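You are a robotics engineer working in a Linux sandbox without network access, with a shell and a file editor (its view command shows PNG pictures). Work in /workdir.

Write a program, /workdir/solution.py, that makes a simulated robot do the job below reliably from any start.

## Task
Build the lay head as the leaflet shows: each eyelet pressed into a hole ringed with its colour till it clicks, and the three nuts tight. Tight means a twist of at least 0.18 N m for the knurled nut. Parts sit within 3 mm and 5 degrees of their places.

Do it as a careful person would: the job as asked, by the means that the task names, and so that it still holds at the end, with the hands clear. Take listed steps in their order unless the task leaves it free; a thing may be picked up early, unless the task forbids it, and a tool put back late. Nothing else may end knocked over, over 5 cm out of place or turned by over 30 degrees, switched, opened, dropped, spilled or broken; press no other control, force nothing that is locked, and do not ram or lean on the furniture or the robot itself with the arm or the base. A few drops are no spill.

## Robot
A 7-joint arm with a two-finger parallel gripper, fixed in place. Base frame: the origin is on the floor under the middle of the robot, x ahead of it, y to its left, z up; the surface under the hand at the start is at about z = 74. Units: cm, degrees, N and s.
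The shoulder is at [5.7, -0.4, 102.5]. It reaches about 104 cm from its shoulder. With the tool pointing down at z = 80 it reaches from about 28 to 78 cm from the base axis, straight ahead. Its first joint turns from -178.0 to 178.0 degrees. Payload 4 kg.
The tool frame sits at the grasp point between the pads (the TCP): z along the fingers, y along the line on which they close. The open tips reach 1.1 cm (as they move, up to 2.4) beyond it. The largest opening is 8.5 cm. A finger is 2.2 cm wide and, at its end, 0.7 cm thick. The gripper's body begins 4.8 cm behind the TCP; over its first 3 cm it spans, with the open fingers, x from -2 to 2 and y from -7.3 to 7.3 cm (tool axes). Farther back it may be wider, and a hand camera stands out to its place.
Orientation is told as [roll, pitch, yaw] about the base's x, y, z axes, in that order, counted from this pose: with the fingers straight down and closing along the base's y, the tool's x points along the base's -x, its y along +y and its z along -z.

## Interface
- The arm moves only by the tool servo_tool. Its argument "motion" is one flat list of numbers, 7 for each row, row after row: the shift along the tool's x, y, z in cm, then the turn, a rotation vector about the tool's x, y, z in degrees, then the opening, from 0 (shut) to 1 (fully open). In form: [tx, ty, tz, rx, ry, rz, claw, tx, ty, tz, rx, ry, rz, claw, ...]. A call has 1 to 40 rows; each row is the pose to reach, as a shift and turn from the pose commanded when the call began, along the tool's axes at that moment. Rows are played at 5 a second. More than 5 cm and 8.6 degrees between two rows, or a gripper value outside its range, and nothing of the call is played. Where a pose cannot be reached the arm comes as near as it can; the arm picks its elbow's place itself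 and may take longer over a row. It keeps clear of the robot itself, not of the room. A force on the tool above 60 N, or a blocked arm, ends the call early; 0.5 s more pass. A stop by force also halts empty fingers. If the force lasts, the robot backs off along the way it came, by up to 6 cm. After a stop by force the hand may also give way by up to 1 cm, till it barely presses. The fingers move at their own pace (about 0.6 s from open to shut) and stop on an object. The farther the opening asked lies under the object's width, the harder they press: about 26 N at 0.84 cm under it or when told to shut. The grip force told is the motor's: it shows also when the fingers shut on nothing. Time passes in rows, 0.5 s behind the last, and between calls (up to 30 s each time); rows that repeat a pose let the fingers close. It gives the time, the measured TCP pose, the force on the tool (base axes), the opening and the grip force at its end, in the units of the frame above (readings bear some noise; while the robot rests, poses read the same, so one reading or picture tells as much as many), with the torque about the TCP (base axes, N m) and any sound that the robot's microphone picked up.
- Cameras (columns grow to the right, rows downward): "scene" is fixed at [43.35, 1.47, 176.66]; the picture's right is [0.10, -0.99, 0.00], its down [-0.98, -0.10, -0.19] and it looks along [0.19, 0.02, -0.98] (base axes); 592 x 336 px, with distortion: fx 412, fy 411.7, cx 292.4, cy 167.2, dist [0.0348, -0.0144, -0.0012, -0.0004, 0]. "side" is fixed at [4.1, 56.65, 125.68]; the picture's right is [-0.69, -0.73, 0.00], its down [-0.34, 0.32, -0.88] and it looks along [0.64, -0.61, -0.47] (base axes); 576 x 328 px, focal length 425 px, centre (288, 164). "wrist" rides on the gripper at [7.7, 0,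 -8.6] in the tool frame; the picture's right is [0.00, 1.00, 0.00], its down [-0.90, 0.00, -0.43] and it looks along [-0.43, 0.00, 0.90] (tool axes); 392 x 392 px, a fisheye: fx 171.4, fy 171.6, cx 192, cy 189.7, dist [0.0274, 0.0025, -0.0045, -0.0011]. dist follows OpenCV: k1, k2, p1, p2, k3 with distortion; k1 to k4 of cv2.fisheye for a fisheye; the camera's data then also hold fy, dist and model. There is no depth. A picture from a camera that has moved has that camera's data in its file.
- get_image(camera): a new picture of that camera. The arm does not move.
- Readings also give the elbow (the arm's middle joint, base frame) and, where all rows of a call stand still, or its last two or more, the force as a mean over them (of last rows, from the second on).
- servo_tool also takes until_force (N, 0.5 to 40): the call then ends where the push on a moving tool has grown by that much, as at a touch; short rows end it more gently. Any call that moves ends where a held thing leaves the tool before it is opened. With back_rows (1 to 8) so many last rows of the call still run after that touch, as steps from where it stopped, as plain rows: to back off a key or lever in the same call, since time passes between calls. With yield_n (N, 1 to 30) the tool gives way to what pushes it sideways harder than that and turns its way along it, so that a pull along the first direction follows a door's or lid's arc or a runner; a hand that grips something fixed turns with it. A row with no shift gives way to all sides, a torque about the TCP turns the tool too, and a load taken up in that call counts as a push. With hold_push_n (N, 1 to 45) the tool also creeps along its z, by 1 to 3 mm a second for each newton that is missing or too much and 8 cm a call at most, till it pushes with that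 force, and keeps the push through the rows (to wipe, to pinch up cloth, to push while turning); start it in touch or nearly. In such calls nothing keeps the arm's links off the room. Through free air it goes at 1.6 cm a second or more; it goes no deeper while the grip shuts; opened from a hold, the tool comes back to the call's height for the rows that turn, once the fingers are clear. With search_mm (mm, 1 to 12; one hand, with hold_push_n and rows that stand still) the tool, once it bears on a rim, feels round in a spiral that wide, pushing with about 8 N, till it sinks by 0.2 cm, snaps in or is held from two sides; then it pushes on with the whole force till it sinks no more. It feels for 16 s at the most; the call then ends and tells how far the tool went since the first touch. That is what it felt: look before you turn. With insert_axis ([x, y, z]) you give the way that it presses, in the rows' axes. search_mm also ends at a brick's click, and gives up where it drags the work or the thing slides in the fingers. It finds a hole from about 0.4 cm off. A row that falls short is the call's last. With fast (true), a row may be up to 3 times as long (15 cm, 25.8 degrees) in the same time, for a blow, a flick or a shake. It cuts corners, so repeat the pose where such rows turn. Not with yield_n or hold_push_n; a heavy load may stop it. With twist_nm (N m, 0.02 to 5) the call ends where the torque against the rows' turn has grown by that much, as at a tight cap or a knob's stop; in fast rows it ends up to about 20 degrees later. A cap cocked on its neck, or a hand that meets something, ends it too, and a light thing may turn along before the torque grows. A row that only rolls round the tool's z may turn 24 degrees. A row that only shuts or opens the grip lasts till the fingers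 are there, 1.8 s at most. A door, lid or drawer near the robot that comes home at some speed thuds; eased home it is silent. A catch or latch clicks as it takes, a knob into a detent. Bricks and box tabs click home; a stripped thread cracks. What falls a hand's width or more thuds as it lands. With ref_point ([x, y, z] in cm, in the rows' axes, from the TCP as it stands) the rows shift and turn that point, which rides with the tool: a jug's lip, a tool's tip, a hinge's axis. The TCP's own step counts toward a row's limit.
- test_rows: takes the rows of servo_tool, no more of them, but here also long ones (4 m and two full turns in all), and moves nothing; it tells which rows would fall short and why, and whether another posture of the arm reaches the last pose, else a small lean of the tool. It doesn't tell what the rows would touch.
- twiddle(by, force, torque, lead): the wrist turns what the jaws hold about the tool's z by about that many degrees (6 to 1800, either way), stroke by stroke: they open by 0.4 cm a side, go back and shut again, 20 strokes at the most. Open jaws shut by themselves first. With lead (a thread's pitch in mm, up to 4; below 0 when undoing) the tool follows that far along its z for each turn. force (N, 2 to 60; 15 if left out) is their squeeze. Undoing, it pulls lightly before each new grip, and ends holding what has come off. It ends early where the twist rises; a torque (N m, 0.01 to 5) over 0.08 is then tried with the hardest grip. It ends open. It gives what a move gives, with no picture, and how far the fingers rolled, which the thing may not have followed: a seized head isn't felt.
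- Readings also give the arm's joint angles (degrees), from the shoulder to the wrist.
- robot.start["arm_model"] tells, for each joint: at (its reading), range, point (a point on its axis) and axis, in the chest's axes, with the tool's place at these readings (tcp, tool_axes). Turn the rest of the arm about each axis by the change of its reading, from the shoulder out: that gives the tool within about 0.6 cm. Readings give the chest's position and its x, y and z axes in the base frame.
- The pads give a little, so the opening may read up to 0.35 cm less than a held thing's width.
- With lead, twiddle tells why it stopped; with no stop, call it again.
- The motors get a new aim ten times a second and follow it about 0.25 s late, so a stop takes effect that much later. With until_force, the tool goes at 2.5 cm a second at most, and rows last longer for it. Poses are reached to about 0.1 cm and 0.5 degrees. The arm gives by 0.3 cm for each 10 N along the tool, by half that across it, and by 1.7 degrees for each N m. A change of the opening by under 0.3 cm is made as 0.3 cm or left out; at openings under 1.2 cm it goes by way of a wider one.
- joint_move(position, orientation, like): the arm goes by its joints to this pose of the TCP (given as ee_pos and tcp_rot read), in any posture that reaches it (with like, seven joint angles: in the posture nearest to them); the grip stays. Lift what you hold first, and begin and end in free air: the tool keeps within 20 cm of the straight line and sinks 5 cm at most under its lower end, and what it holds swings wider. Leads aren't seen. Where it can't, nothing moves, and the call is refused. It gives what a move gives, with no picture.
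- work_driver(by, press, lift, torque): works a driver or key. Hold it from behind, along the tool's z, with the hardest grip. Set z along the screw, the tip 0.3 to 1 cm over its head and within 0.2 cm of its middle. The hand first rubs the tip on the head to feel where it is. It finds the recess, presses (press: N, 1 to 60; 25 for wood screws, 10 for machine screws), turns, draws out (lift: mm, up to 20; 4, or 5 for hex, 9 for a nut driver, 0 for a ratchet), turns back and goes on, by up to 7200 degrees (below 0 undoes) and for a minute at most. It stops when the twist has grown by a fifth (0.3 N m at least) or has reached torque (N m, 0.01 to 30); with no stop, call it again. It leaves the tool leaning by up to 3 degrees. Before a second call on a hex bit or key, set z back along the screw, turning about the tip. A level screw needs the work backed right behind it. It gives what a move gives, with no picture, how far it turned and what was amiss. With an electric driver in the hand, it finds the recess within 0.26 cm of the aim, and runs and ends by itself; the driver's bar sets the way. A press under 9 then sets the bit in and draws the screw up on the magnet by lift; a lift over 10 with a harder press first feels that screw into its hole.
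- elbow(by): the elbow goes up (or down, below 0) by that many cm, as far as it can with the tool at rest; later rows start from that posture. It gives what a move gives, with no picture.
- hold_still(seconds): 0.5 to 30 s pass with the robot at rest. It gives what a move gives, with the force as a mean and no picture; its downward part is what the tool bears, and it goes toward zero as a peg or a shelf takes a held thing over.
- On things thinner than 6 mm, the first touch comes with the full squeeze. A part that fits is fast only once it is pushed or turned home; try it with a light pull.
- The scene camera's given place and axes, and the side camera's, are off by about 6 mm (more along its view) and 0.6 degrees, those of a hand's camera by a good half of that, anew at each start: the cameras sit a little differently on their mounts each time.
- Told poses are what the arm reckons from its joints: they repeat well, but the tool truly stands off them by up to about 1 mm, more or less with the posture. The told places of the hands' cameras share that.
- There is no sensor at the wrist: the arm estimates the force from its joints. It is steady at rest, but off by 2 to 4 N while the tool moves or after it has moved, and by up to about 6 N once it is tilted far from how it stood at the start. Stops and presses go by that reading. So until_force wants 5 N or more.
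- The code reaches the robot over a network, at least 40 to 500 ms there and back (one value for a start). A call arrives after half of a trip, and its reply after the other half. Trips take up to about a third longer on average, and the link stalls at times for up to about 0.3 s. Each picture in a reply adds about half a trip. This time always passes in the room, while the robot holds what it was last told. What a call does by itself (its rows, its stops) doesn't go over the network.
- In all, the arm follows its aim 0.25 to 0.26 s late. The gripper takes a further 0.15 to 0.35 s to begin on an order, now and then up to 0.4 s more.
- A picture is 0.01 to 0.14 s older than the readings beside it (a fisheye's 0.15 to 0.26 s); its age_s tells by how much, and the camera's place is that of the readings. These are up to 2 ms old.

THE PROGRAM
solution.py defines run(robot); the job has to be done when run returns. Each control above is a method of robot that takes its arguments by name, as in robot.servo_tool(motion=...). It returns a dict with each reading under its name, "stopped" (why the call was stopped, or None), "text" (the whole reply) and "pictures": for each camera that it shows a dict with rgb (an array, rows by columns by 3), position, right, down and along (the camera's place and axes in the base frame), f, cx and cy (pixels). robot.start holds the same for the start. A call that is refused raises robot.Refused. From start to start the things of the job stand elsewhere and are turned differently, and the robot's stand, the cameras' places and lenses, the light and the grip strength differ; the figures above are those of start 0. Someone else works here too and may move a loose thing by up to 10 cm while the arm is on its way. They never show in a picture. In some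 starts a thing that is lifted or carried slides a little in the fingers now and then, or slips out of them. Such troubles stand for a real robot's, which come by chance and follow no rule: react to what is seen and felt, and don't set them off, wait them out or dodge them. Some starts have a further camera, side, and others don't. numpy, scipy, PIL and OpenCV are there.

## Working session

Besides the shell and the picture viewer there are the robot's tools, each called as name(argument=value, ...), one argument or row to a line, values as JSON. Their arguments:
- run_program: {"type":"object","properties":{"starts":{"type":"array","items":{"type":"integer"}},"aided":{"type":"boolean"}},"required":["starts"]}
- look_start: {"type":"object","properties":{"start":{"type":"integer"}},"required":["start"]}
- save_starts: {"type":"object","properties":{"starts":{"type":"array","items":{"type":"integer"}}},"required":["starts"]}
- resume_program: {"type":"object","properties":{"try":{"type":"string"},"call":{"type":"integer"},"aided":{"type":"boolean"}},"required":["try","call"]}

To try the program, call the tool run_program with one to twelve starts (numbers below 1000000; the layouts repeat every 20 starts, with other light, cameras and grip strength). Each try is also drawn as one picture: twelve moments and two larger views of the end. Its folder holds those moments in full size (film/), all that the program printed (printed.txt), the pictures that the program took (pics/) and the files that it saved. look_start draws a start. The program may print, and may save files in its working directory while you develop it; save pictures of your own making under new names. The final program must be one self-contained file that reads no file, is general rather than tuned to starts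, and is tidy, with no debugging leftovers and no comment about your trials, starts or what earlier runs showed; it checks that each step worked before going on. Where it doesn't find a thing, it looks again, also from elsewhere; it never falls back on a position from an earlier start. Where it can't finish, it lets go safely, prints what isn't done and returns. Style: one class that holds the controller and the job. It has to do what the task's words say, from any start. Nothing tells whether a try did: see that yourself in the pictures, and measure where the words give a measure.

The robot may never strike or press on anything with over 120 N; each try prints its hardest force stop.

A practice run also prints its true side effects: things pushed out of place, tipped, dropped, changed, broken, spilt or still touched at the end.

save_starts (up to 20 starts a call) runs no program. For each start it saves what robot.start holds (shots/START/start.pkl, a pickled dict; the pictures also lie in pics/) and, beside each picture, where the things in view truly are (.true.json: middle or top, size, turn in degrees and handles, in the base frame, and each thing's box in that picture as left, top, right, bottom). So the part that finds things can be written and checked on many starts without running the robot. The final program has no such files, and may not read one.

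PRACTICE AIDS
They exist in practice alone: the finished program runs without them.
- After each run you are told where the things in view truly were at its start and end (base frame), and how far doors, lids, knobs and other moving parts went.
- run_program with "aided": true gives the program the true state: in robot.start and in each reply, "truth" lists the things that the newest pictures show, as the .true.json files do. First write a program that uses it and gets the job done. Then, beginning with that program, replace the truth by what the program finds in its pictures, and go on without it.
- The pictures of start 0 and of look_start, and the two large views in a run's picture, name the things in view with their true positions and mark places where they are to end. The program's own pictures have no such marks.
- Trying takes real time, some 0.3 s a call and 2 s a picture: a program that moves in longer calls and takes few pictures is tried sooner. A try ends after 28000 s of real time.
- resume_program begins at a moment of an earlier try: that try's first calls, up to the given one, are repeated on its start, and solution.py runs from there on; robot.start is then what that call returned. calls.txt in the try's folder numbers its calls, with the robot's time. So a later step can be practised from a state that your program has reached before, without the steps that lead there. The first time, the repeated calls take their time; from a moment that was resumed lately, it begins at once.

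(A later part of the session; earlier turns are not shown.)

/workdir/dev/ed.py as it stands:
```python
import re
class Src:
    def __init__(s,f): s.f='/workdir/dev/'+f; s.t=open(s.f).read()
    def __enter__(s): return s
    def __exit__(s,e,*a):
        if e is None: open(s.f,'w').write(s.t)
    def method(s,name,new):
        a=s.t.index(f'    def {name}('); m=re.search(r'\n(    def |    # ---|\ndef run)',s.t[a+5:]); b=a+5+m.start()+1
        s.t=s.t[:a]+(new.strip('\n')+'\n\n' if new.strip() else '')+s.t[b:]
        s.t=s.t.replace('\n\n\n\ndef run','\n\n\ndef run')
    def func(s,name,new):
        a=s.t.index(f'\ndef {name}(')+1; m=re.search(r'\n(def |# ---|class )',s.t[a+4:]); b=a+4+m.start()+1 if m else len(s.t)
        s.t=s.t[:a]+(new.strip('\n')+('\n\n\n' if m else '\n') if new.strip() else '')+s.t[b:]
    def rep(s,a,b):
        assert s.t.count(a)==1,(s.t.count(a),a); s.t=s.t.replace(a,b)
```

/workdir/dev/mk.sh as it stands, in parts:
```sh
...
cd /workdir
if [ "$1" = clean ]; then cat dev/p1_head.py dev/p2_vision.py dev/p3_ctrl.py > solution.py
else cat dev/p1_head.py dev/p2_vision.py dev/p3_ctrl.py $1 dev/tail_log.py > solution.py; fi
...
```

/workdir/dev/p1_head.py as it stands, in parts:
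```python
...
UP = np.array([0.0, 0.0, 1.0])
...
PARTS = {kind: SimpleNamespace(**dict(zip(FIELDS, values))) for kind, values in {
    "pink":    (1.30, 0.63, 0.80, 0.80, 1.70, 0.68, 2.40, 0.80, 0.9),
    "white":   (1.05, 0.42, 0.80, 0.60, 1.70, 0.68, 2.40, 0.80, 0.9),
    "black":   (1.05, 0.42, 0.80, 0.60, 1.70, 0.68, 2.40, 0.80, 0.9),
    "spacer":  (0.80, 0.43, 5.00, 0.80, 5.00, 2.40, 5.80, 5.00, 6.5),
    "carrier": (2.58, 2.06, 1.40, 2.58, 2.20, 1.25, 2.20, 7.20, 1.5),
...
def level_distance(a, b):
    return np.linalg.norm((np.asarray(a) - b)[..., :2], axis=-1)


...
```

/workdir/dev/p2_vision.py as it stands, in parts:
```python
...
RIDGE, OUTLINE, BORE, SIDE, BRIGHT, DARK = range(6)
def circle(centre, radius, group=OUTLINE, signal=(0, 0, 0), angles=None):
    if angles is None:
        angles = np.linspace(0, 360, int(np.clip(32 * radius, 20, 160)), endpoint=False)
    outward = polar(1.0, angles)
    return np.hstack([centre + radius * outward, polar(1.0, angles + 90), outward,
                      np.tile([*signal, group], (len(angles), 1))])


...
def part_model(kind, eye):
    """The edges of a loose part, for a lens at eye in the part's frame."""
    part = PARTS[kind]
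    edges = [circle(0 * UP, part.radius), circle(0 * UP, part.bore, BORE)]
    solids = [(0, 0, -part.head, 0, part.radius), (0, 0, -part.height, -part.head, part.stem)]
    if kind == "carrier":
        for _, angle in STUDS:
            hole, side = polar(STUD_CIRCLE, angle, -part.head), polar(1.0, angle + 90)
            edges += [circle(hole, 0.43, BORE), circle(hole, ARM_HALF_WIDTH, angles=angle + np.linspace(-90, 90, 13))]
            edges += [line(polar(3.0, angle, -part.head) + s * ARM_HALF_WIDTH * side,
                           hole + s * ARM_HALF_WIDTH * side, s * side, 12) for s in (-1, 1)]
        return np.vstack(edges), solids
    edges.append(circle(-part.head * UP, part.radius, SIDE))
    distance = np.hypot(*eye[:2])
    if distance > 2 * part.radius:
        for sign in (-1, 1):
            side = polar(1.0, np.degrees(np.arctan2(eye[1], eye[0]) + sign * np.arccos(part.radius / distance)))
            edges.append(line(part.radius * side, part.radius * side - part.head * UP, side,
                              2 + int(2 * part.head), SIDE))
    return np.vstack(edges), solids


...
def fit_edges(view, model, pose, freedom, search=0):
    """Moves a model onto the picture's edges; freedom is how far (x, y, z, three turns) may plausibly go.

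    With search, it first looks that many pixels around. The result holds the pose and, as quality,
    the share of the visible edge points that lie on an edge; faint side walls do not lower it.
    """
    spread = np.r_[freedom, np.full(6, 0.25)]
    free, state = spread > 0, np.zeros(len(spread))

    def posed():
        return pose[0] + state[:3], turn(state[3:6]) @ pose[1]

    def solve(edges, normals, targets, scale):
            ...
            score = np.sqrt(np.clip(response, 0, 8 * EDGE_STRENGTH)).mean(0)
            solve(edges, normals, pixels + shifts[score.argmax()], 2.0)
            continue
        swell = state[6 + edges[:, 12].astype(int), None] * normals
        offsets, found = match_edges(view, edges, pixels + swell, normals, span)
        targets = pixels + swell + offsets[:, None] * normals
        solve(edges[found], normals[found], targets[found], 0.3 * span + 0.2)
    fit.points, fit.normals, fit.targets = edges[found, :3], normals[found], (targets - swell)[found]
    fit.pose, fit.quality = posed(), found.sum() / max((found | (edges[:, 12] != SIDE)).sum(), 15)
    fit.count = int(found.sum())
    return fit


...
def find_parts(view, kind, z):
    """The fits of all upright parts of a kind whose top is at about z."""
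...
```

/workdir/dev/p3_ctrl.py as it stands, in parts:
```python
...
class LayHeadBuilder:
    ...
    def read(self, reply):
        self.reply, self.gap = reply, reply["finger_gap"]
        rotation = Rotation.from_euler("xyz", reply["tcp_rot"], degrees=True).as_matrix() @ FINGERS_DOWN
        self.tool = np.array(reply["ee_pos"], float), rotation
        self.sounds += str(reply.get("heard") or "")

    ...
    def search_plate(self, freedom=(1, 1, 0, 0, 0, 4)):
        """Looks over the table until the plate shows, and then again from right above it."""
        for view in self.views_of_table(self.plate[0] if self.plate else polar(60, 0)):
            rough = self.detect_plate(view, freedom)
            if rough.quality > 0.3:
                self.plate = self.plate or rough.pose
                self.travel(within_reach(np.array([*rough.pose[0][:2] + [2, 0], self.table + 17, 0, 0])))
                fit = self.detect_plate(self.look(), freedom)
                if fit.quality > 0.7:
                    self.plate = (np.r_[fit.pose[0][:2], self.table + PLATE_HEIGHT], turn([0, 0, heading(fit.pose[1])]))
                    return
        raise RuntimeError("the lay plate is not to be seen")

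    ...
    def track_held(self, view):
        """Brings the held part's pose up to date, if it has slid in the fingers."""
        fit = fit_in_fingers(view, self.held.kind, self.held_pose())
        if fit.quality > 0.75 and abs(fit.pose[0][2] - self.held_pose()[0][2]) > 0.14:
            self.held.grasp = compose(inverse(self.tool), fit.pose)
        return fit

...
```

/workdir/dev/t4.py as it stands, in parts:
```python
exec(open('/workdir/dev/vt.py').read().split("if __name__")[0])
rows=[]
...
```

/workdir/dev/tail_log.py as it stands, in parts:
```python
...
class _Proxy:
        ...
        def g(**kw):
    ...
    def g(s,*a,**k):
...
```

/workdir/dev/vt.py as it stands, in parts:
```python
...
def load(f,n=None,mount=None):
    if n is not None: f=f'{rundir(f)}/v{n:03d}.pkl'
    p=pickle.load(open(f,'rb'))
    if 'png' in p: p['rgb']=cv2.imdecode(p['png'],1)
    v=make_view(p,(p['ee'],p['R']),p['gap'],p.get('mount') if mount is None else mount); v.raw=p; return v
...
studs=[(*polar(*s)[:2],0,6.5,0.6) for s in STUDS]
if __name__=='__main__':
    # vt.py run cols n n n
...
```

run_program(
  starts=[9,13,18,11,17,21,23,24,25,26,27,28],
  aided=true,
)

```text
start 9: the program ran to its end; ended at 161 s after 84 calls; force stops 0; side effects: none; picture: runs/015_start9/film.png
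truly, at the start (base frame, cm): lay plate middle [64.7, 3.1, 78.4], turned -81.0 degrees; die carrier middle [73.1, -20.3, 75.1], turned -84.0 degrees; closing die middle [71.1, -33.4, 75.4], turned -117.0 degrees; long spacer middle [62.0, -13.5, 77.3], turned -90.0 degrees; long spacer middle [62.0, -20.0, 77.3], turned -90.0 degrees; long spacer middle [62.0, -26.5, 77.3], turned -90.0 degrees; pink eyelet middle [58.5, 34.8, 75.6], turned -90.0 degrees; pink eyelet middle [64.0, 40.1, 75.6], turned -78.0 degrees; pink eyelet middle [58.5, 24.0, 75.6], turned -90.0 degrees; black eyelet middle [64.1, 29.4, 75.6], turned -90.0 degrees; white eyelet middle [69.7, 34.8, 75.6], turned -90.0 degrees; white eyelet middle [58.5, 40.2, 75.6], turned -90.0 degrees; black eyelet middle [69.7, 24.0, 75.6], turned -90.0 degrees; white eyelet middle [58.5, 29.4, 75.6], turned -90.0 degrees; white eyelet middle [64.1, 34.8, 75.6], turned -90.0 degrees; black eyelet middle [69.7, 40.2, 75.6], turned -90.0 degrees
truly, at the end (base frame, cm): lay plate middle [64.7, 3.1, 78.4], turned -81.0 degrees; die carrier middle [73.1, -20.3, 75.1], turned -84.0 degrees; closing die middle [71.1, -33.4, 75.4], turned -117.0 degrees; long spacer middle [62.0, -13.5, 77.3], turned -90.0 degrees; long spacer middle [62.0, -20.0, 77.3], turned -90.0 degrees; long spacer middle [62.0, -26.5, 77.3], turned -90.0 degrees; pink eyelet middle [58.5, 34.8, 75.6], turned -90.0 degrees; pink eyelet middle [64.0, 40.1, 75.6], turned -78.0 degrees; pink eyelet middle [65.9, 6.3, 76.2], turned -130.0 degrees; black eyelet middle [64.1, 29.4, 75.6], turned -90.0 degrees; white eyelet middle [69.7, 34.8, 75.6], turned -90.0 degrees; white eyelet middle [58.5, 40.2, 75.6], turned -90.0 degrees; black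 eyelet middle [69.7, 24.0, 75.6], turned -90.0 degrees; white eyelet middle [58.5, 29.4, 75.6], turned -90.0 degrees; white eyelet middle [64.1, 34.8, 75.6], turned -90.0 degrees; black eyelet middle [69.7, 40.2, 75.6], turned -90.0 degrees
Trying again: there is no room to take the pink
Trying again: there is no room to take the pink
Trying again: there is no room to take the pink
CRASH RuntimeError('there is no room to take the pink')

start 13: the program ran to its end; ended at 141 s after 81 calls; force stops 0; side effects: none; picture: runs/015_start13/film.png
truly, at the start (base frame, cm): lay plate middle [65.4, 2.9, 78.4], turned -100.0 degrees; die carrier middle [81.1, -19.9, 75.1], turned -76.0 degrees; closing die middle [71.2, -35.9, 75.4], turned -78.0 degrees; long spacer middle [62.0, -13.5, 77.3], turned -90.0 degrees; long spacer middle [62.0, -20.0, 77.3], turned -90.0 degrees; long spacer middle [62.0, -26.5, 77.3], turned -90.0 degrees; pink eyelet middle [58.5, 34.8, 75.6], turned -90.0 degrees; pink eyelet middle [64.1, 40.2, 75.6], turned -90.0 degrees; pink eyelet middle [58.5, 24.0, 75.6], turned -90.0 degrees; black eyelet middle [64.1, 29.4, 75.6], turned -90.0 degrees; white eyelet middle [69.7, 34.8, 75.6], turned -89.0 degrees; white eyelet middle [58.5, 40.2, 75.6], turned -90.0 degrees; black eyelet middle [69.7, 24.0, 75.6], turned -90.0 degrees; white eyelet middle [58.5, 29.4, 75.6], turned -90.0 degrees; white eyelet middle [64.1, 34.8, 75.6], turned -90.0 degrees; black eyelet middle [69.7, 40.2, 75.6], turned -90.0 degrees
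truly, at the end (base frame, cm): lay plate middle [65.4, 2.9, 78.4], turned -100.0 degrees; die carrier middle [81.1, -19.9, 75.1], turned -76.0 degrees; closing die middle [71.2, -35.9, 75.4], turned -78.0 degrees; long spacer middle [62.0, -13.5, 77.3], turned -90.0 degrees; long spacer middle [62.0, -20.0, 77.3], turned -90.0 degrees; long spacer middle [62.0, -26.5, 77.3], turned -90.0 degrees; pink eyelet middle [58.5, 34.8, 75.6], turned -90.0 degrees; pink eyelet middle [64.1, 40.2, 75.6], turned -90.0 degrees; pink eyelet middle [67.6, 5.4, 76.2], turned -137.0 degrees; black eyelet middle [64.1, 29.4, 75.6], turned -90.0 degrees; white eyelet middle [69.7, 34.8, 75.6], turned -89.0 degrees; white eyelet middle [58.5, 40.2, 75.6], turned -90.0 degrees; black eyelet middle [69.7, 24.0, 75.6], turned -90.0 degrees; white eyelet middle [58.5, 29.4, 75.6], turned -90.0 degrees; white eyelet middle [64.1, 34.8, 75.6], turned -90.0 degrees; black eyelet middle [69.7, 40.2, 75.6], turned -90.0 degrees
Trying again: there is no room to take the pink
Trying again: there is no room to take the pink
Trying again: there is no room to take the pink
CRASH RuntimeError('there is no room to take the pink')

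start 18: the program ran to its end; ended at 149 s after 83 calls; force stops 0; side effects: none; picture: runs/015_start18/film.png
truly, at the start (base frame, cm): lay plate middle [68.7, 5.4, 78.4], turned -83.0 degrees; die carrier middle [74.3, -17.8, 75.1], turned -102.0 degrees; closing die middle [82.3, -32.2, 75.4], turned -75.0 degrees; long spacer middle [62.0, -13.5, 77.3], turned -90.0 degrees; long spacer middle [62.0, -20.0, 77.3], turned -90.0 degrees; long spacer middle [62.0, -26.5, 77.3], turned -90.0 degrees; pink eyelet middle [58.5, 34.8, 75.6], turned -90.0 degrees; pink eyelet middle [64.1, 40.2, 75.6], turned -90.0 degrees; pink eyelet middle [58.5, 24.0, 75.6], turned -90.0 degrees; black eyelet middle [64.1, 29.4, 75.6], turned -90.0 degrees; white eyelet middle [69.7, 34.8, 75.6], turned -90.0 degrees; white eyelet middle [58.5, 40.2, 75.6], turned -90.0 degrees; black eyelet middle [69.7, 24.0, 75.6], turned -90.0 degrees; white eyelet middle [58.5, 29.4, 75.6], turned -90.0 degrees; white eyelet middle [64.1, 34.8, 75.6], turned -90.0 degrees; black eyelet middle [69.7, 40.2, 75.6], turned -90.0 degrees
truly, at the end (base frame, cm): lay plate middle [68.7, 5.4, 78.4], turned -83.0 degrees; die carrier middle [74.3, -17.8, 75.1], turned -102.0 degrees; closing die middle [82.3, -32.2, 75.4], turned -75.0 degrees; long spacer middle [62.0, -13.5, 77.3], turned -90.0 degrees; long spacer middle [62.0, -20.0, 77.3], turned -90.0 degrees; long spacer middle [62.0, -26.5, 77.3], turned -90.0 degrees; pink eyelet middle [58.5, 34.8, 75.6], turned -90.0 degrees; pink eyelet middle [64.1, 40.2, 75.6], turned -90.0 degrees; pink eyelet middle [70.0, 8.5, 76.2], turned -125.0 degrees; black eyelet middle [64.1, 29.4, 75.6], turned -90.0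 degrees; white eyelet middle [69.7, 34.8, 75.6], turned -90.0 degrees; white eyelet middle [58.5, 40.2, 75.6], turned -90.0 degrees; black eyelet middle [69.7, 24.0, 75.6], turned -90.0 degrees; white eyelet middle [58.5, 29.4, 75.6], turned -90.0 degrees; white eyelet middle [64.1, 34.8, 75.6], turned -90.0 degrees; black eyelet middle [69.7, 40.2, 75.6], turned -90.0 degrees
Trying again: there is no room to take the pink
Trying again: there is no room to take the pink
Trying again: there is no room to take the pink
CRASH RuntimeError('there is no room to take the pink')

start 11: the program ran to its end; ended at 250 s after 136 calls; force stops 0; side effects: none; picture: runs/015_start11/film.png
truly, at the start (base frame, cm): lay plate middle [65.3, 5.5, 78.4], turned -97.0 degrees; die carrier middle [74.3, -18.7, 75.1], turned -93.0 degrees; closing die middle [79.4, -34.7, 75.4], turned -126.0 degrees; long spacer middle [62.0, -13.5, 77.3], turned -90.0 degrees; long spacer middle [62.0, -20.0, 77.3], turned -90.0 degrees; long spacer middle [62.0, -26.5, 77.3], turned -90.0 degrees; pink eyelet middle [58.5, 34.8, 75.6], turned -90.0 degrees; pink eyelet middle [64.1, 40.2, 75.6], turned -90.0 degrees; pink eyelet middle [58.5, 24.0, 75.6], turned -90.0 degrees; black eyelet middle [64.1, 29.4, 75.6], turned -90.0 degrees; white eyelet middle [69.7, 34.8, 75.6], turned -90.0 degrees; white eyelet middle [58.5, 40.2, 75.6], turned -90.0 degrees; black eyelet middle [69.7, 24.0, 75.6], turned -90.0 degrees; white eyelet middle [58.5, 29.4, 75.6], turned -90.0 degrees; white eyelet middle [64.1, 34.8, 75.6], turned -90.0 degrees; black eyelet middle [69.7, 40.2, 75.6], turned -90.0 degrees
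truly, at the end (base frame, cm): lay plate middle [65.3, 5.5, 78.4], turned -97.0 degrees; die carrier middle [74.3, -18.7, 75.1], turned -93.0 degrees; closing die middle [79.4, -34.7, 75.4], turned -126.0 degrees; long spacer middle [62.0, -13.5, 77.3], turned -90.0 degrees; long spacer middle [62.0, -20.0, 77.3], turned -90.0 degrees; long spacer middle [62.0, -26.5, 77.3], turned -90.0 degrees; pink eyelet middle [61.9, 6.0, 76.2], turned -109.0 degrees; pink eyelet middle [66.6, 2.4, 76.2], turned -124.0 degrees; pink eyelet middle [67.4, 8.3, 76.2], turned -129.0 degrees; black eyelet middle [64.1, 29.4, 75.6], turned -90.0 degrees; white eyelet middle [69.7, 34.8, 75.6], turned -90.0 degrees; white eyelet middle [58.5, 40.2, 75.6], turned -90.0 degrees; black eyelet middle [69.7, 24.0, 75.6], turned -90.0 degrees; white eyelet middle [58.5, 29.4, 75.6], turned -90.0 degrees; white eyelet middle [64.1, 34.8, 75.6], turned -90.0 degrees; black eyelet middle [69.7, 40.2, 75.6], turned -90.0 degrees
Trying again: there is no room to take the white
Trying again: there is no room to take the white
Trying again: there is no room to take the white
CRASH RuntimeError('there is no room to take the white')

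start 17: the program ran to its end; ended at 187 s after 81 calls; force stops 0; side effects: none; picture: runs/015_start17/film.png
truly, at the start (base frame, cm): lay plate middle [67.5, 6.6, 78.4], turned -80.0 degrees; die carrier middle [77.9, -21.9, 75.1], turned -94.0 degrees; closing die middle [69.3, -37.3, 75.4], turned -127.0 degrees; long spacer middle [62.0, -13.5, 77.3], turned -90.0 degrees; long spacer middle [62.0, -20.0, 77.3], turned -90.0 degrees; long spacer middle [62.0, -26.5, 77.3], turned -90.0 degrees; pink eyelet middle [58.5, 34.8, 75.6], turned -90.0 degrees; pink eyelet middle [64.1, 40.2, 75.6], turned -90.0 degrees; pink eyelet middle [58.5, 24.0, 75.6], turned -90.0 degrees; black eyelet middle [64.1, 29.4, 75.6], turned -90.0 degrees; white eyelet middle [69.7, 34.8, 75.6], turned -90.0 degrees; white eyelet middle [58.5, 40.3, 75.6], turned -86.0 degrees; black eyelet middle [69.7, 24.0, 75.6], turned -90.0 degrees; white eyelet middle [58.5, 29.4, 75.6], turned -90.0 degrees; white eyelet middle [64.1, 34.8, 75.6], turned -90.0 degrees; black eyelet middle [69.7, 40.2, 75.6], turned -90.0 degrees
truly, at the end (base frame, cm): lay plate middle [67.5, 6.6, 78.4], turned -80.0 degrees; die carrier middle [77.9, -21.9, 75.1], turned -94.0 degrees; closing die middle [69.3, -37.3, 75.4], turned -127.0 degrees; long spacer middle [62.0, -13.5, 77.3], turned -90.0 degrees; long spacer middle [62.0, -20.0, 77.3], turned -90.0 degrees; long spacer middle [62.0, -26.5, 77.3], turned -90.0 degrees; pink eyelet middle [58.5, 34.8, 75.6], turned -90.0 degrees; pink eyelet middle [64.1, 40.2, 75.6], turned -90.0 degrees; pink eyelet middle [68.7, 9.8, 76.2], turned -170.0 degrees; black eyelet middle [64.1, 29.4, 75.6], turned -90.0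 degrees; white eyelet middle [69.7, 34.8, 75.6], turned -90.0 degrees; white eyelet middle [58.5, 40.3, 75.6], turned -86.0 degrees; black eyelet middle [69.7, 24.0, 75.6], turned -90.0 degrees; white eyelet middle [58.5, 29.4, 75.6], turned -90.0 degrees; white eyelet middle [64.1, 34.8, 75.6], turned -90.0 degrees; black eyelet middle [69.7, 40.2, 75.6], turned -90.0 degrees
Trying again: there is no room to take the pink
Trying again: there is no room to take the pink
Trying again: there is no room to take the pink
CRASH RuntimeError('there is no room to take the pink')

start 21: the program ran to its end; ended at 272 s after 145 calls; force stops 0; side effects: none; picture: runs/015_start21/film.png
truly, at the start (base frame, cm): lay plate middle [69.8, 2.0, 78.4], turned -88.0 degrees; die carrier middle [74.2, -21.4, 75.1], turned -95.0 degrees; closing die middle [61.9, -33.7, 75.4], turned -73.0 degrees; long spacer middle [62.0, -13.5, 77.3], turned -90.0 degrees; long spacer middle [62.0, -20.0, 77.3], turned -90.0 degrees; long spacer middle [62.0, -26.5, 77.3], turned -90.0 degrees; pink eyelet middle [58.5, 34.8, 75.6], turned -90.0 degrees; pink eyelet middle [64.1, 40.2, 75.6], turned -90.0 degrees; pink eyelet middle [58.5, 24.0, 75.6], turned -90.0 degrees; black eyelet middle [64.1, 29.4, 75.6], turned -90.0 degrees; white eyelet middle [69.7, 34.8, 75.6], turned -90.0 degrees; white eyelet middle [58.5, 40.2, 75.6], turned -86.0 degrees; black eyelet middle [69.7, 24.0, 75.6], turned -90.0 degrees; white eyelet middle [58.5, 29.4, 75.6], turned -91.0 degrees; white eyelet middle [64.1, 34.8, 75.6], turned -90.0 degrees; black eyelet middle [69.7, 40.2, 75.6], turned -90.0 degrees
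truly, at the end (base frame, cm): lay plate middle [69.9, 2.0, 78.4], turned -88.0 degrees; die carrier middle [74.2, -21.4, 75.1], turned -95.0 degrees; closing die middle [61.9, -33.7, 75.4], turned -73.0 degrees; long spacer middle [62.0, -13.5, 77.3], turned -90.0 degrees; long spacer middle [62.0, -20.0, 77.3], turned -90.0 degrees; long spacer middle [62.0, -26.5, 77.3], turned -90.0 degrees; pink eyelet middle [66.5, 1.9, 76.2], turned 125.0 degrees; pink eyelet middle [71.6, -0.9, 76.2], turned -60.0 degrees; pink eyelet middle [71.5, 5.0, 76.2], turned -130.0 degrees; black eyelet middle [64.1, 29.4, 75.6], turned -90.0 degrees; white eyelet middle [69.7, 34.8, 75.6], turned -90.0 degrees; white eyelet middle [58.5, 40.2, 75.6], turned -86.0 degrees; black eyelet middle [69.7, 24.0, 75.6], turned -90.0 degrees; white eyelet middle [58.5, 29.4, 75.6], turned -91.0 degrees; white eyelet middle [64.1, 34.8, 75.6], turned -90.0 degrees; black eyelet middle [69.7, 40.2, 75.6], turned -90.0 degrees
Trying again: there is no room to take the white
Trying again: there is no room to take the white
Trying again: there is no room to take the white
CRASH RuntimeError('there is no room to take the white')

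start 23: the program ran to its end; ended at 153 s after 77 calls; force stops 0; side effects: none; picture: runs/015_start23/film.png
truly, at the start (base frame, cm): lay plate middle [64.1, 7.0, 78.4], turned -93.0 degrees; die carrier middle [74.9, -16.9, 75.1], turned -63.0 degrees; closing die middle [58.6, -33.1, 75.4], turned -77.0 degrees; long spacer middle [62.0, -13.5, 77.3], turned -90.0 degrees; long spacer middle [62.0, -20.0, 77.3], turned -90.0 degrees; long spacer middle [62.0, -26.5, 77.3], turned -90.0 degrees; pink eyelet middle [58.5, 34.8, 75.6], turned -90.0 degrees; pink eyelet middle [64.1, 40.2, 75.6], turned -90.0 degrees; pink eyelet middle [58.5, 24.0, 75.6], turned -90.0 degrees; black eyelet middle [64.0, 29.4, 75.6], turned -87.0 degrees; white eyelet middle [69.7, 34.8, 75.6], turned -90.0 degrees; white eyelet middle [58.5, 40.2, 75.6], turned -90.0 degrees; black eyelet middle [69.7, 24.0, 75.6], turned -90.0 degrees; white eyelet middle [58.5, 29.4, 75.6], turned -90.0 degrees; white eyelet middle [64.1, 34.8, 75.6], turned -90.0 degrees; black eyelet middle [69.7, 40.2, 75.6], turned -90.0 degrees
truly, at the end (base frame, cm): lay plate middle [64.1, 7.0, 78.4], turned -93.0 degrees; die carrier middle [74.9, -16.9, 75.1], turned -63.0 degrees; closing die middle [58.6, -33.1, 75.4], turned -77.0 degrees; long spacer middle [62.0, -13.5, 77.3], turned -90.0 degrees; long spacer middle [62.0, -20.0, 77.3], turned -90.0 degrees; long spacer middle [62.0, -26.5, 77.3], turned -90.0 degrees; pink eyelet middle [58.5, 34.8, 75.6], turned -90.0 degrees; pink eyelet middle [64.1, 40.2, 75.6], turned -90.0 degrees; pink eyelet middle [66.0, 9.9, 76.2], turned -135.0 degrees; black eyelet middle [64.0, 29.4, 75.6], turned -87.0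 degrees; white eyelet middle [69.7, 34.8, 75.6], turned -90.0 degrees; white eyelet middle [58.5, 40.2, 75.6], turned -90.0 degrees; black eyelet middle [69.7, 24.0, 75.6], turned -90.0 degrees; white eyelet middle [58.5, 29.4, 75.6], turned -90.0 degrees; white eyelet middle [64.1, 34.8, 75.6], turned -90.0 degrees; black eyelet middle [69.7, 40.2, 75.6], turned -90.0 degrees
Trying again: there is no room to take the pink
Trying again: there is no room to take the pink
Trying again: there is no room to take the pink
CRASH RuntimeError('there is no room to take the pink')

start 24: the program ran to its end; ended at 162 s after 82 calls; force stops 0; side effects: none; picture: runs/015_start24/film.png
truly, at the start (base frame, cm): lay plate middle [70.1, 4.4, 78.4], turned -92.0 degrees; die carrier middle [79.4, -21.3, 75.1], turned -87.0 degrees; closing die middle [67.1, -35.0, 75.4], turned -111.0 degrees; long spacer middle [62.0, -13.5, 77.3], turned -90.0 degrees; long spacer middle [62.0, -20.0, 77.3], turned -90.0 degrees; long spacer middle [62.0, -26.5, 77.3], turned -90.0 degrees; pink eyelet middle [58.5, 34.8, 75.6], turned -90.0 degrees; pink eyelet middle [64.1, 40.2, 75.6], turned -90.0 degrees; pink eyelet middle [58.5, 24.0, 75.6], turned -90.0 degrees; black eyelet middle [64.1, 29.4, 75.6], turned -90.0 degrees; white eyelet middle [69.7, 34.8, 75.6], turned -90.0 degrees; white eyelet middle [58.5, 40.2, 75.6], turned -90.0 degrees; black eyelet middle [69.7, 24.0, 75.6], turned -90.0 degrees; white eyelet middle [58.5, 29.4, 75.6], turned -90.0 degrees; white eyelet middle [64.1, 34.8, 75.6], turned -90.0 degrees; black eyelet middle [69.7, 40.2, 75.6], turned -90.0 degrees
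truly, at the end (base frame, cm): lay plate middle [70.1, 4.4, 78.4], turned -92.0 degrees; die carrier middle [79.4, -21.3, 75.1], turned -87.0 degrees; closing die middle [67.1, -35.0, 75.4], turned -111.0 degrees; long spacer middle [62.0, -13.5, 77.3], turned -90.0 degrees; long spacer middle [62.0, -20.0, 77.3], turned -90.0 degrees; long spacer middle [62.0, -26.5, 77.3], turned -90.0 degrees; pink eyelet middle [58.5, 34.8, 75.6], turned -90.0 degrees; pink eyelet middle [64.1, 40.2, 75.6], turned -90.0 degrees; pink eyelet middle [71.9, 7.3, 76.2], turned -137.0 degrees; black eyelet middle [64.1, 29.4, 75.6], turned -90.0 degrees; white eyelet middle [69.7, 34.8, 75.6], turned -90.0 degrees; white eyelet middle [58.5, 40.2, 75.6], turned -90.0 degrees; black eyelet middle [69.7, 24.0, 75.6], turned -90.0 degrees; white eyelet middle [58.5, 29.4, 75.6], turned -90.0 degrees; white eyelet middle [64.1, 34.8, 75.6], turned -90.0 degrees; black eyelet middle [69.7, 40.2, 75.6], turned -90.0 degrees
Trying again: there is no room to take the pink
Trying again: there is no room to take the pink
Trying again: there is no room to take the pink
CRASH RuntimeError('there is no room to take the pink')

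start 25: the program ran to its end; ended at 154 s after 81 calls; force stops 0; side effects: none; picture: runs/015_start25/film.png
truly, at the start (base frame, cm): lay plate middle [61.5, 4.2, 78.4], turned -108.0 degrees; die carrier middle [74.5, -21.8, 75.1], turned -102.0 degrees; closing die middle [66.0, -37.2, 75.4], turned -112.0 degrees; long spacer middle [62.0, -13.5, 77.3], turned -90.0 degrees; long spacer middle [62.0, -20.0, 77.3], turned -90.0 degrees; long spacer middle [62.0, -26.5, 77.3], turned -90.0 degrees; pink eyelet middle [58.5, 34.8, 75.6], turned -90.0 degrees; pink eyelet middle [64.1, 40.2, 75.6], turned -90.0 degrees; pink eyelet middle [58.5, 24.0, 75.6], turned -90.0 degrees; black eyelet middle [64.1, 29.4, 75.6], turned -90.0 degrees; white eyelet middle [69.7, 34.8, 75.6], turned -90.0 degrees; white eyelet middle [58.5, 40.2, 75.6], turned -80.0 degrees; black eyelet middle [69.7, 24.0, 75.6], turned -90.0 degrees; white eyelet middle [58.5, 29.4, 75.6], turned -90.0 degrees; white eyelet middle [64.1, 34.8, 75.6], turned -90.0 degrees; black eyelet middle [69.7, 40.2, 75.6], turned -90.0 degrees
truly, at the end (base frame, cm): lay plate middle [61.5, 4.2, 78.4], turned -108.0 degrees; die carrier middle [74.5, -21.8, 75.1], turned -102.0 degrees; closing die middle [66.0, -37.2, 75.4], turned -112.0 degrees; long spacer middle [62.0, -13.5, 77.3], turned -90.0 degrees; long spacer middle [62.0, -20.0, 77.3], turned -90.0 degrees; long spacer middle [62.0, -26.5, 77.3], turned -90.0 degrees; pink eyelet middle [58.5, 34.8, 75.6], turned -90.0 degrees; pink eyelet middle [64.1, 40.2, 75.6], turned -90.0 degrees; pink eyelet middle [64.0, 6.5, 76.2], turned -139.0 degrees; black eyelet middle [64.1, 29.4, 75.6], turned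 -90.0 degrees; white eyelet middle [69.7, 34.8, 75.6], turned -90.0 degrees; white eyelet middle [58.5, 40.2, 75.6], turned -80.0 degrees; black eyelet middle [69.7, 24.0, 75.6], turned -90.0 degrees; white eyelet middle [58.5, 29.4, 75.6], turned -90.0 degrees; white eyelet middle [64.1, 34.8, 75.6], turned -90.0 degrees; black eyelet middle [69.7, 40.2, 75.6], turned -90.0 degrees
Trying again: there is no room to take the pink
Trying again: there is no room to take the pink
Trying again: there is no room to take the pink
CRASH RuntimeError('there is no room to take the pink')

start 26: the program ran to its end; ended at 145 s after 80 calls; force stops 0; side effects: none; picture: runs/015_start26/film.png
truly, at the start (base frame, cm): lay plate middle [62.4, 5.6, 78.4], turned -87.0 degrees; die carrier middle [80.6, -19.9, 75.1], turned -116.0 degrees; closing die middle [63.0, -33.2, 75.4], turned -69.0 degrees; long spacer middle [62.0, -13.5, 77.3], turned -90.0 degrees; long spacer middle [62.0, -20.0, 77.3], turned -90.0 degrees; long spacer middle [62.0, -26.5, 77.3], turned -90.0 degrees; pink eyelet middle [58.5, 34.8, 75.6], turned -90.0 degrees; pink eyelet middle [64.1, 40.2, 75.6], turned -90.0 degrees; pink eyelet middle [58.5, 24.0, 75.6], turned -90.0 degrees; black eyelet middle [64.1, 29.4, 75.6], turned -90.0 degrees; white eyelet middle [69.7, 34.8, 75.6], turned -90.0 degrees; white eyelet middle [58.5, 40.2, 75.6], turned -90.0 degrees; black eyelet middle [69.7, 24.0, 75.6], turned -90.0 degrees; white eyelet middle [58.5, 29.4, 75.6], turned -90.0 degrees; white eyelet middle [64.1, 34.8, 75.6], turned -90.0 degrees; black eyelet middle [69.7, 40.2, 75.6], turned -90.0 degrees
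truly, at the end (base frame, cm): lay plate middle [62.4, 5.6, 78.4], turned -87.0 degrees; die carrier middle [80.6, -19.9, 75.1], turned -116.0 degrees; closing die middle [63.0, -33.2, 75.4], turned -69.0 degrees; long spacer middle [62.0, -13.5, 77.3], turned -90.0 degrees; long spacer middle [62.0, -20.0, 77.3], turned -90.0 degrees; long spacer middle [62.0, -26.5, 77.3], turned -90.0 degrees; pink eyelet middle [58.5, 34.8, 75.6], turned -90.0 degrees; pink eyelet middle [64.1, 40.2, 75.6], turned -90.0 degrees; pink eyelet middle [63.9, 8.7, 76.2], turned -124.0 degrees; black eyelet middle [64.1, 29.4, 75.6], turned -90.0 degrees; white eyelet middle [69.7, 34.8, 75.6], turned -90.0 degrees; white eyelet middle [58.5, 40.2, 75.6], turned -90.0 degrees; black eyelet middle [69.7, 24.0, 75.6], turned -90.0 degrees; white eyelet middle [58.5, 29.4, 75.6], turned -90.0 degrees; white eyelet middle [64.1, 34.8, 75.6], turned -90.0 degrees; black eyelet middle [69.7, 40.2, 75.6], turned -90.0 degrees
Trying again: there is no room to take the pink
Trying again: there is no room to take the pink
Trying again: there is no room to take the pink
CRASH RuntimeError('there is no room to take the pink')

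start 27: the program ran to its end; ended at 235 s after 134 calls; force stops 0; side effects: none; picture: runs/015_start27/film.png
truly, at the start (base frame, cm): lay plate middle [63.1, 6.4, 78.4], turned -78.0 degrees; die carrier middle [80.0, -22.0, 75.1], turned -118.0 degrees; closing die middle [68.1, -32.8, 75.4], turned -89.0 degrees; long spacer middle [62.0, -13.5, 77.3], turned -90.0 degrees; long spacer middle [62.0, -20.0, 77.3], turned -90.0 degrees; long spacer middle [62.0, -26.5, 77.3], turned -90.0 degrees; pink eyelet middle [58.5, 34.8, 75.6], turned -90.0 degrees; pink eyelet middle [64.1, 40.2, 75.6], turned -90.0 degrees; pink eyelet middle [58.5, 24.0, 75.6], turned -90.0 degrees; black eyelet middle [64.1, 29.4, 75.6], turned -90.0 degrees; white eyelet middle [69.7, 34.8, 75.6], turned -90.0 degrees; white eyelet middle [58.5, 40.2, 75.6], turned -90.0 degrees; black eyelet middle [69.7, 24.0, 75.6], turned -90.0 degrees; white eyelet middle [58.5, 29.4, 75.6], turned -90.0 degrees; white eyelet middle [64.1, 34.8, 75.6], turned -90.0 degrees; black eyelet middle [69.7, 40.2, 75.6], turned -90.0 degrees
truly, at the end (base frame, cm): lay plate middle [63.1, 6.4, 78.4], turned -78.0 degrees; die carrier middle [80.0, -22.0, 75.1], turned -118.0 degrees; closing die middle [68.1, -32.8, 75.4], turned -89.0 degrees; long spacer middle [62.0, -13.5, 77.3], turned -90.0 degrees; long spacer middle [62.0, -20.0, 77.3], turned -90.0 degrees; long spacer middle [62.0, -26.5, 77.3], turned -90.0 degrees; pink eyelet middle [59.8, 5.7, 76.2], turned 155.0 degrees; pink eyelet middle [65.4, 3.9, 76.2], turned -70.0 degrees; pink eyelet middle [64.1, 9.7, 76.2], turned -170.0 degrees; black eyelet middle [64.1, 29.4, 75.6], turned -90.0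 degrees; white eyelet middle [69.7, 34.8, 75.6], turned -90.0 degrees; white eyelet middle [58.5, 40.2, 75.6], turned -90.0 degrees; black eyelet middle [69.7, 24.0, 75.6], turned -90.0 degrees; white eyelet middle [58.5, 29.4, 75.6], turned -90.0 degrees; white eyelet middle [64.1, 34.8, 75.6], turned -90.0 degrees; black eyelet middle [69.7, 40.2, 75.6], turned -90.0 degrees
Trying again: there is no room to take the white
Trying again: there is no room to take the white
Trying again: there is no room to take the white
CRASH RuntimeError('there is no room to take the white')

start 28: the program ran to its end; ended at 154 s after 81 calls; force stops 0; side effects: none; picture: runs/015_start28/film.png
truly, at the start (base frame, cm): lay plate middle [64.6, 4.5, 78.4], turned -113.0 degrees; die carrier middle [75.2, -19.3, 75.1], turned -101.0 degrees; closing die middle [72.0, -33.7, 75.4], turned -61.0 degrees; long spacer middle [62.0, -13.5, 77.3], turned -90.0 degrees; long spacer middle [62.0, -20.0, 77.3], turned -90.0 degrees; long spacer middle [62.0, -26.5, 77.3], turned -90.0 degrees; pink eyelet middle [58.5, 34.8, 75.6], turned -90.0 degrees; pink eyelet middle [64.1, 40.2, 75.6], turned -90.0 degrees; pink eyelet middle [58.5, 24.0, 75.6], turned -90.0 degrees; black eyelet middle [64.1, 29.4, 75.6], turned -90.0 degrees; white eyelet middle [69.7, 34.8, 75.6], turned -90.0 degrees; white eyelet middle [58.5, 40.2, 75.6], turned -90.0 degrees; black eyelet middle [69.7, 24.0, 75.6], turned -90.0 degrees; white eyelet middle [58.5, 29.4, 75.6], turned -90.0 degrees; white eyelet middle [64.1, 34.8, 75.6], turned -90.0 degrees; black eyelet middle [69.7, 40.2, 75.6], turned -90.0 degrees
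truly, at the end (base frame, cm): lay plate middle [64.6, 4.5, 78.4], turned -113.0 degrees; die carrier middle [75.2, -19.3, 75.1], turned -101.0 degrees; closing die middle [72.0, -33.7, 75.4], turned -61.0 degrees; long spacer middle [62.0, -13.5, 77.3], turned -90.0 degrees; long spacer middle [62.0, -20.0, 77.3], turned -90.0 degrees; long spacer middle [62.0, -26.5, 77.3], turned -90.0 degrees; pink eyelet middle [58.5, 34.8, 75.6], turned -90.0 degrees; pink eyelet middle [64.1, 40.2, 75.6], turned -90.0 degrees; pink eyelet middle [67.3, 6.5, 76.2], turned -100.0 degrees; black eyelet middle [64.1, 29.4, 75.6], turned -90.0 degrees; white eyelet middle [69.7, 34.8, 75.6], turned -90.0 degrees; white eyelet middle [58.5, 40.2, 75.6], turned -90.0 degrees; black eyelet middle [69.7, 24.0, 75.6], turned -90.0 degrees; white eyelet middle [58.5, 29.4, 75.6], turned -90.0 degrees; white eyelet middle [64.1, 34.8, 75.6], turned -90.0 degrees; black eyelet middle [69.7, 40.2, 75.6], turned -90.0 degrees
Trying again: there is no room to take the pink
Trying again: there is no room to take the pink
Trying again: there is no room to take the pink
CRASH RuntimeError('there is no room to take the pink')
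```

```bash
cd /workdir/dev; grep "< find\|! picking" ../runs/015_start9/short.log | head -5 | cut -c1-120; cat > t5.py <<'EOF'
# detections of find_parts against the truth, on the saved views of runs
exec(open('/workdir/dev/vt.py').read().split("if __name__")[0])
from collections import defaultdict
good=defaultdict(list); bad=defaultdict(list)
for a in sys.argv[2:]:
  for d in sorted(glob.glob(f'/workdir/runs/{a}*')):
    fs=sorted(glob.glob(d+'/v*.pkl')); 
    for f in eval('fs'+sys.argv[1]):
        v=load(f); p=v.raw
        if p['held']: continue
        for k in PARTS:
            for fit in find_parts(v,k,p['table']+PARTS[k].stored):
                c=fit.pose[0]; ray=c-v.eye
                if level_distance(v.eye+ray*(p['plate'][0][2]-v.eye[2])/ray[2],p['plate'][0])<11: continue
                ok=any(k in o['name'].replace('die carrier','carrier') and level_distance(o['centre'],c)<(2.2 if k=='carrier' else 0.6) for o in p['truth'])
                if k=='nut': ok=53<c[0]<60 and -29<c[1]<-11
                if k=='white' and not ok: ok=any(level_distance(np.array([x,y,0]),c)<0.5 for x in (58.5,64.1,69.7) for y in (24,29.4,34.8,40.2)) and not any(level_distance(o['centre'],c)<0.6 for o in p['truth'])
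                (good if ok else bad)[k].append((fit.quality,c.round(1),f[14:]))
for k in PARTS:
    print(k,'good',len(good[k]),np.percentile([g[0] for g in good[k]] or [0],[0,5,50]),'bad',len(bad[k]),[(round(float(b[0]),2),*b[1:]) for b in sorted(bad[k],key=lambda b:-b[0])[:3]])
EOF
python3 t5.py '[8:]' 015_start9 015_start13 015_start25 | cut -c1-330
```

```text
     < find fit(P([ 56.13 -19.62  76.42],[0. 0. 0.]),q=1.00,n=0)
     < find fit(P([58.44 24.02 76.4 ],[0. 0. 0.]),q=1.00,n=0)
     < find fit(P([58.51 34.73 76.4 ],[0. 0. 0.]),q=1.00,n=0)
     ! picking_stance RuntimeError('there is no room to take the pink')
     < find fit(P([58.51 34.73 76.4 ],[0. 0. 0.]),q=1.00,n=0)
pink good 30 [1. 1. 1.] bad 1 [(1.0, array([ 56.1, -19.6,  76.4]), '015_start9/v008.pkl')]
white good 49 [0.95 0.97 1.  ] bad 5 [(1.0, array([ 64.3, -25.8,  76.4]), '015_start25/v008.pkl'), (1.0, array([ 64.3, -18.1,  76.4]), '015_start25/v008.pkl'), (1.0, array([ 64.4, -10.4,  76.4]), '015_start25/v008.pkl')]
black good 30 [0.78 0.82 0.94] bad 6 [(1.0, array([ 71.1, -33.5,  76.4]), '015_start9/v009.pkl'), (0.98, array([ 71.1, -36.1,  76.4]), '015_start13/v009.pkl'), (0.97, array([ 71.1, -36.1,  76.4]), '015_start13/v008.pkl')]
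spacer good 26 [1. 1. 1.] bad 81 [(1.0, array([ 68.8, -30.7,  79.8]), '015_start9/v009.pkl'), (1.0, array([62.9, 22.8, 79.8]), '015_start9/v011.pkl'), (1.0, array([62.9, 31.9, 79.8]), '015_start9/v011.pkl')]
carrier good 8 [0.97 0.97 0.98] bad 0 []
nut good 22 [1. 1. 1.] bad 0 []
die good 6 [0.87 0.88 0.93] bad 0 []
```

```bash
cd /workdir/dev; python3 - <<'EOF'
from ed import Src
with Src('p2_vision.py') as s:
    s.rep("found.sum() / max((found | (edges[:, 12] != SIDE)).sum(), 15)","found.mean()")
    s.rep("; faint side walls do not lower it.",".")
    s.rep("""    edges.append(circle(-part.head * UP, part.radius, SIDE))
""","""    if kind == "die":
        return np.vstack(edges), solids
    edges.append(circle(-part.head * UP, part.radius, SIDE))
""")
with Src('p3_ctrl.py') as s:
    s.rep("                if fit.quality > 0.7:\n                    item.pose","                if fit.quality > 0.6:\n                    item.pose")
    s.rep("if fit.quality > 0.75 and abs","if fit.quality > 0.65 and abs")
EOF
(python3 t5.py '[8:18]' 015 | cut -c1-330) & python3 t4.py; wait
```

```text
pink 86 dz [-0.39 -0.35 -0.03  0.03  0.08] err [-0.18 -0.11 -0.02  0.05  0.1 ] q [0.77 0.8  0.87] gq [0.82 0.84 0.9 ] lean [5.35 6.8  8.06] dxy [0.23 0.34]
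white 108 dz [-0.08 -0.06 -0.02  0.03  0.06] err [-0.13 -0.08 -0.02  0.04  0.1 ] q [0.66 0.75 0.84] gq [0.66 0.78 0.88] lean [4.83 6.39 7.41] dxy [0.18 0.29]
black 54 dz [-0.1  -0.08 -0.03  0.01  0.07] err [-0.17 -0.11 -0.05  0.04  0.08] q [0.7  0.75 0.84] gq [0.66 0.78 0.86] lean [3.94 5.93 8.48] dxy [0.26 0.5 ]
spacer 54 dz [-0.14 -0.05  0.    0.09  0.19] err [-0.13 -0.07 -0.01  0.07  0.09] q [0.78 0.8  0.86] gq [0.76 0.78 0.86] lean [0.49 0.93 1.64] dxy [0.12 0.25]
carrier 18 dz [-0.08 -0.07 -0.03  0.03  0.04] err [-0.12 -0.11 -0.03  0.02  0.02] q [0.78 0.81 0.88] gq [0.78 0.78 0.87] lean [0.52 1.33 1.38] dxy [0.04 0.07]
nut 54 dz [-0.07 -0.06 -0.04  0.    0.03] err  q [0.9  0.91 0.95] gq [0.9  0.91 0.94] lean [1.94 3.13 3.6 ] dxy [0.23 0.28]
die 16 dz [0.   0.   0.08 0.12 0.12] err [-0.    0.    0.05  0.13  0.13] q [0.91 0.93 0.96] gq [0.84 0.87 0.91] lean [3.48 4.31 4.35] dxy [0.15 0.29]
[('pink', '-0.27 -0.09 0.92', '014_start12/v024.pkl')]
pink good 125 [0.79 0.82 0.9 ] bad 1 [(0.87, array([ 56.1, -19.6,  76.4]), '015_start9/v008.pkl')]
white good 216 [0.77 0.82 0.9 ] bad 13 [(0.86, array([ 62.5, -23.6,  76.4]), '015_start21/v010.pkl'), (0.82, array([ 64.3, -25.8,  76.4]), '015_start11/v008.pkl'), (0.82, array([ 62.5, -23.7,  76.4]), '015_start11/v010.pkl')]
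black good 118 [0.77 0.81 0.95] bad 12 [(0.91, array([ 82.2, -32.2,  76.5]), '015_start18/v009.pkl'), (0.87, array([ 79.3, -35. ,  76.4]), '015_start11/v009.pkl'), (0.87, array([ 72. , -33.7,  76.4]), '015_start28/v009.pkl')]
spacer good 95 [0.76 0.81 0.96] bad 12 [(0.82, array([58.6, 28.8, 79.8]), '015_start21/v017.pkl'), (0.8, array([58.3, 36.4, 79.8]), '015_start21/v011.pkl'), (0.8, array([56.9, 29.6, 79.8]), '015_start23/v012.pkl')]
carrier good 32 [0.96 0.96 0.98] bad 0 []
nut good 85 [0.83 0.86 0.95] bad 1 [(0.77, array([82.5, 20.9, 77. ]), '015_start26/v011.pkl')]
die good 21 [0.82 0.84 0.93] bad 0 []
```

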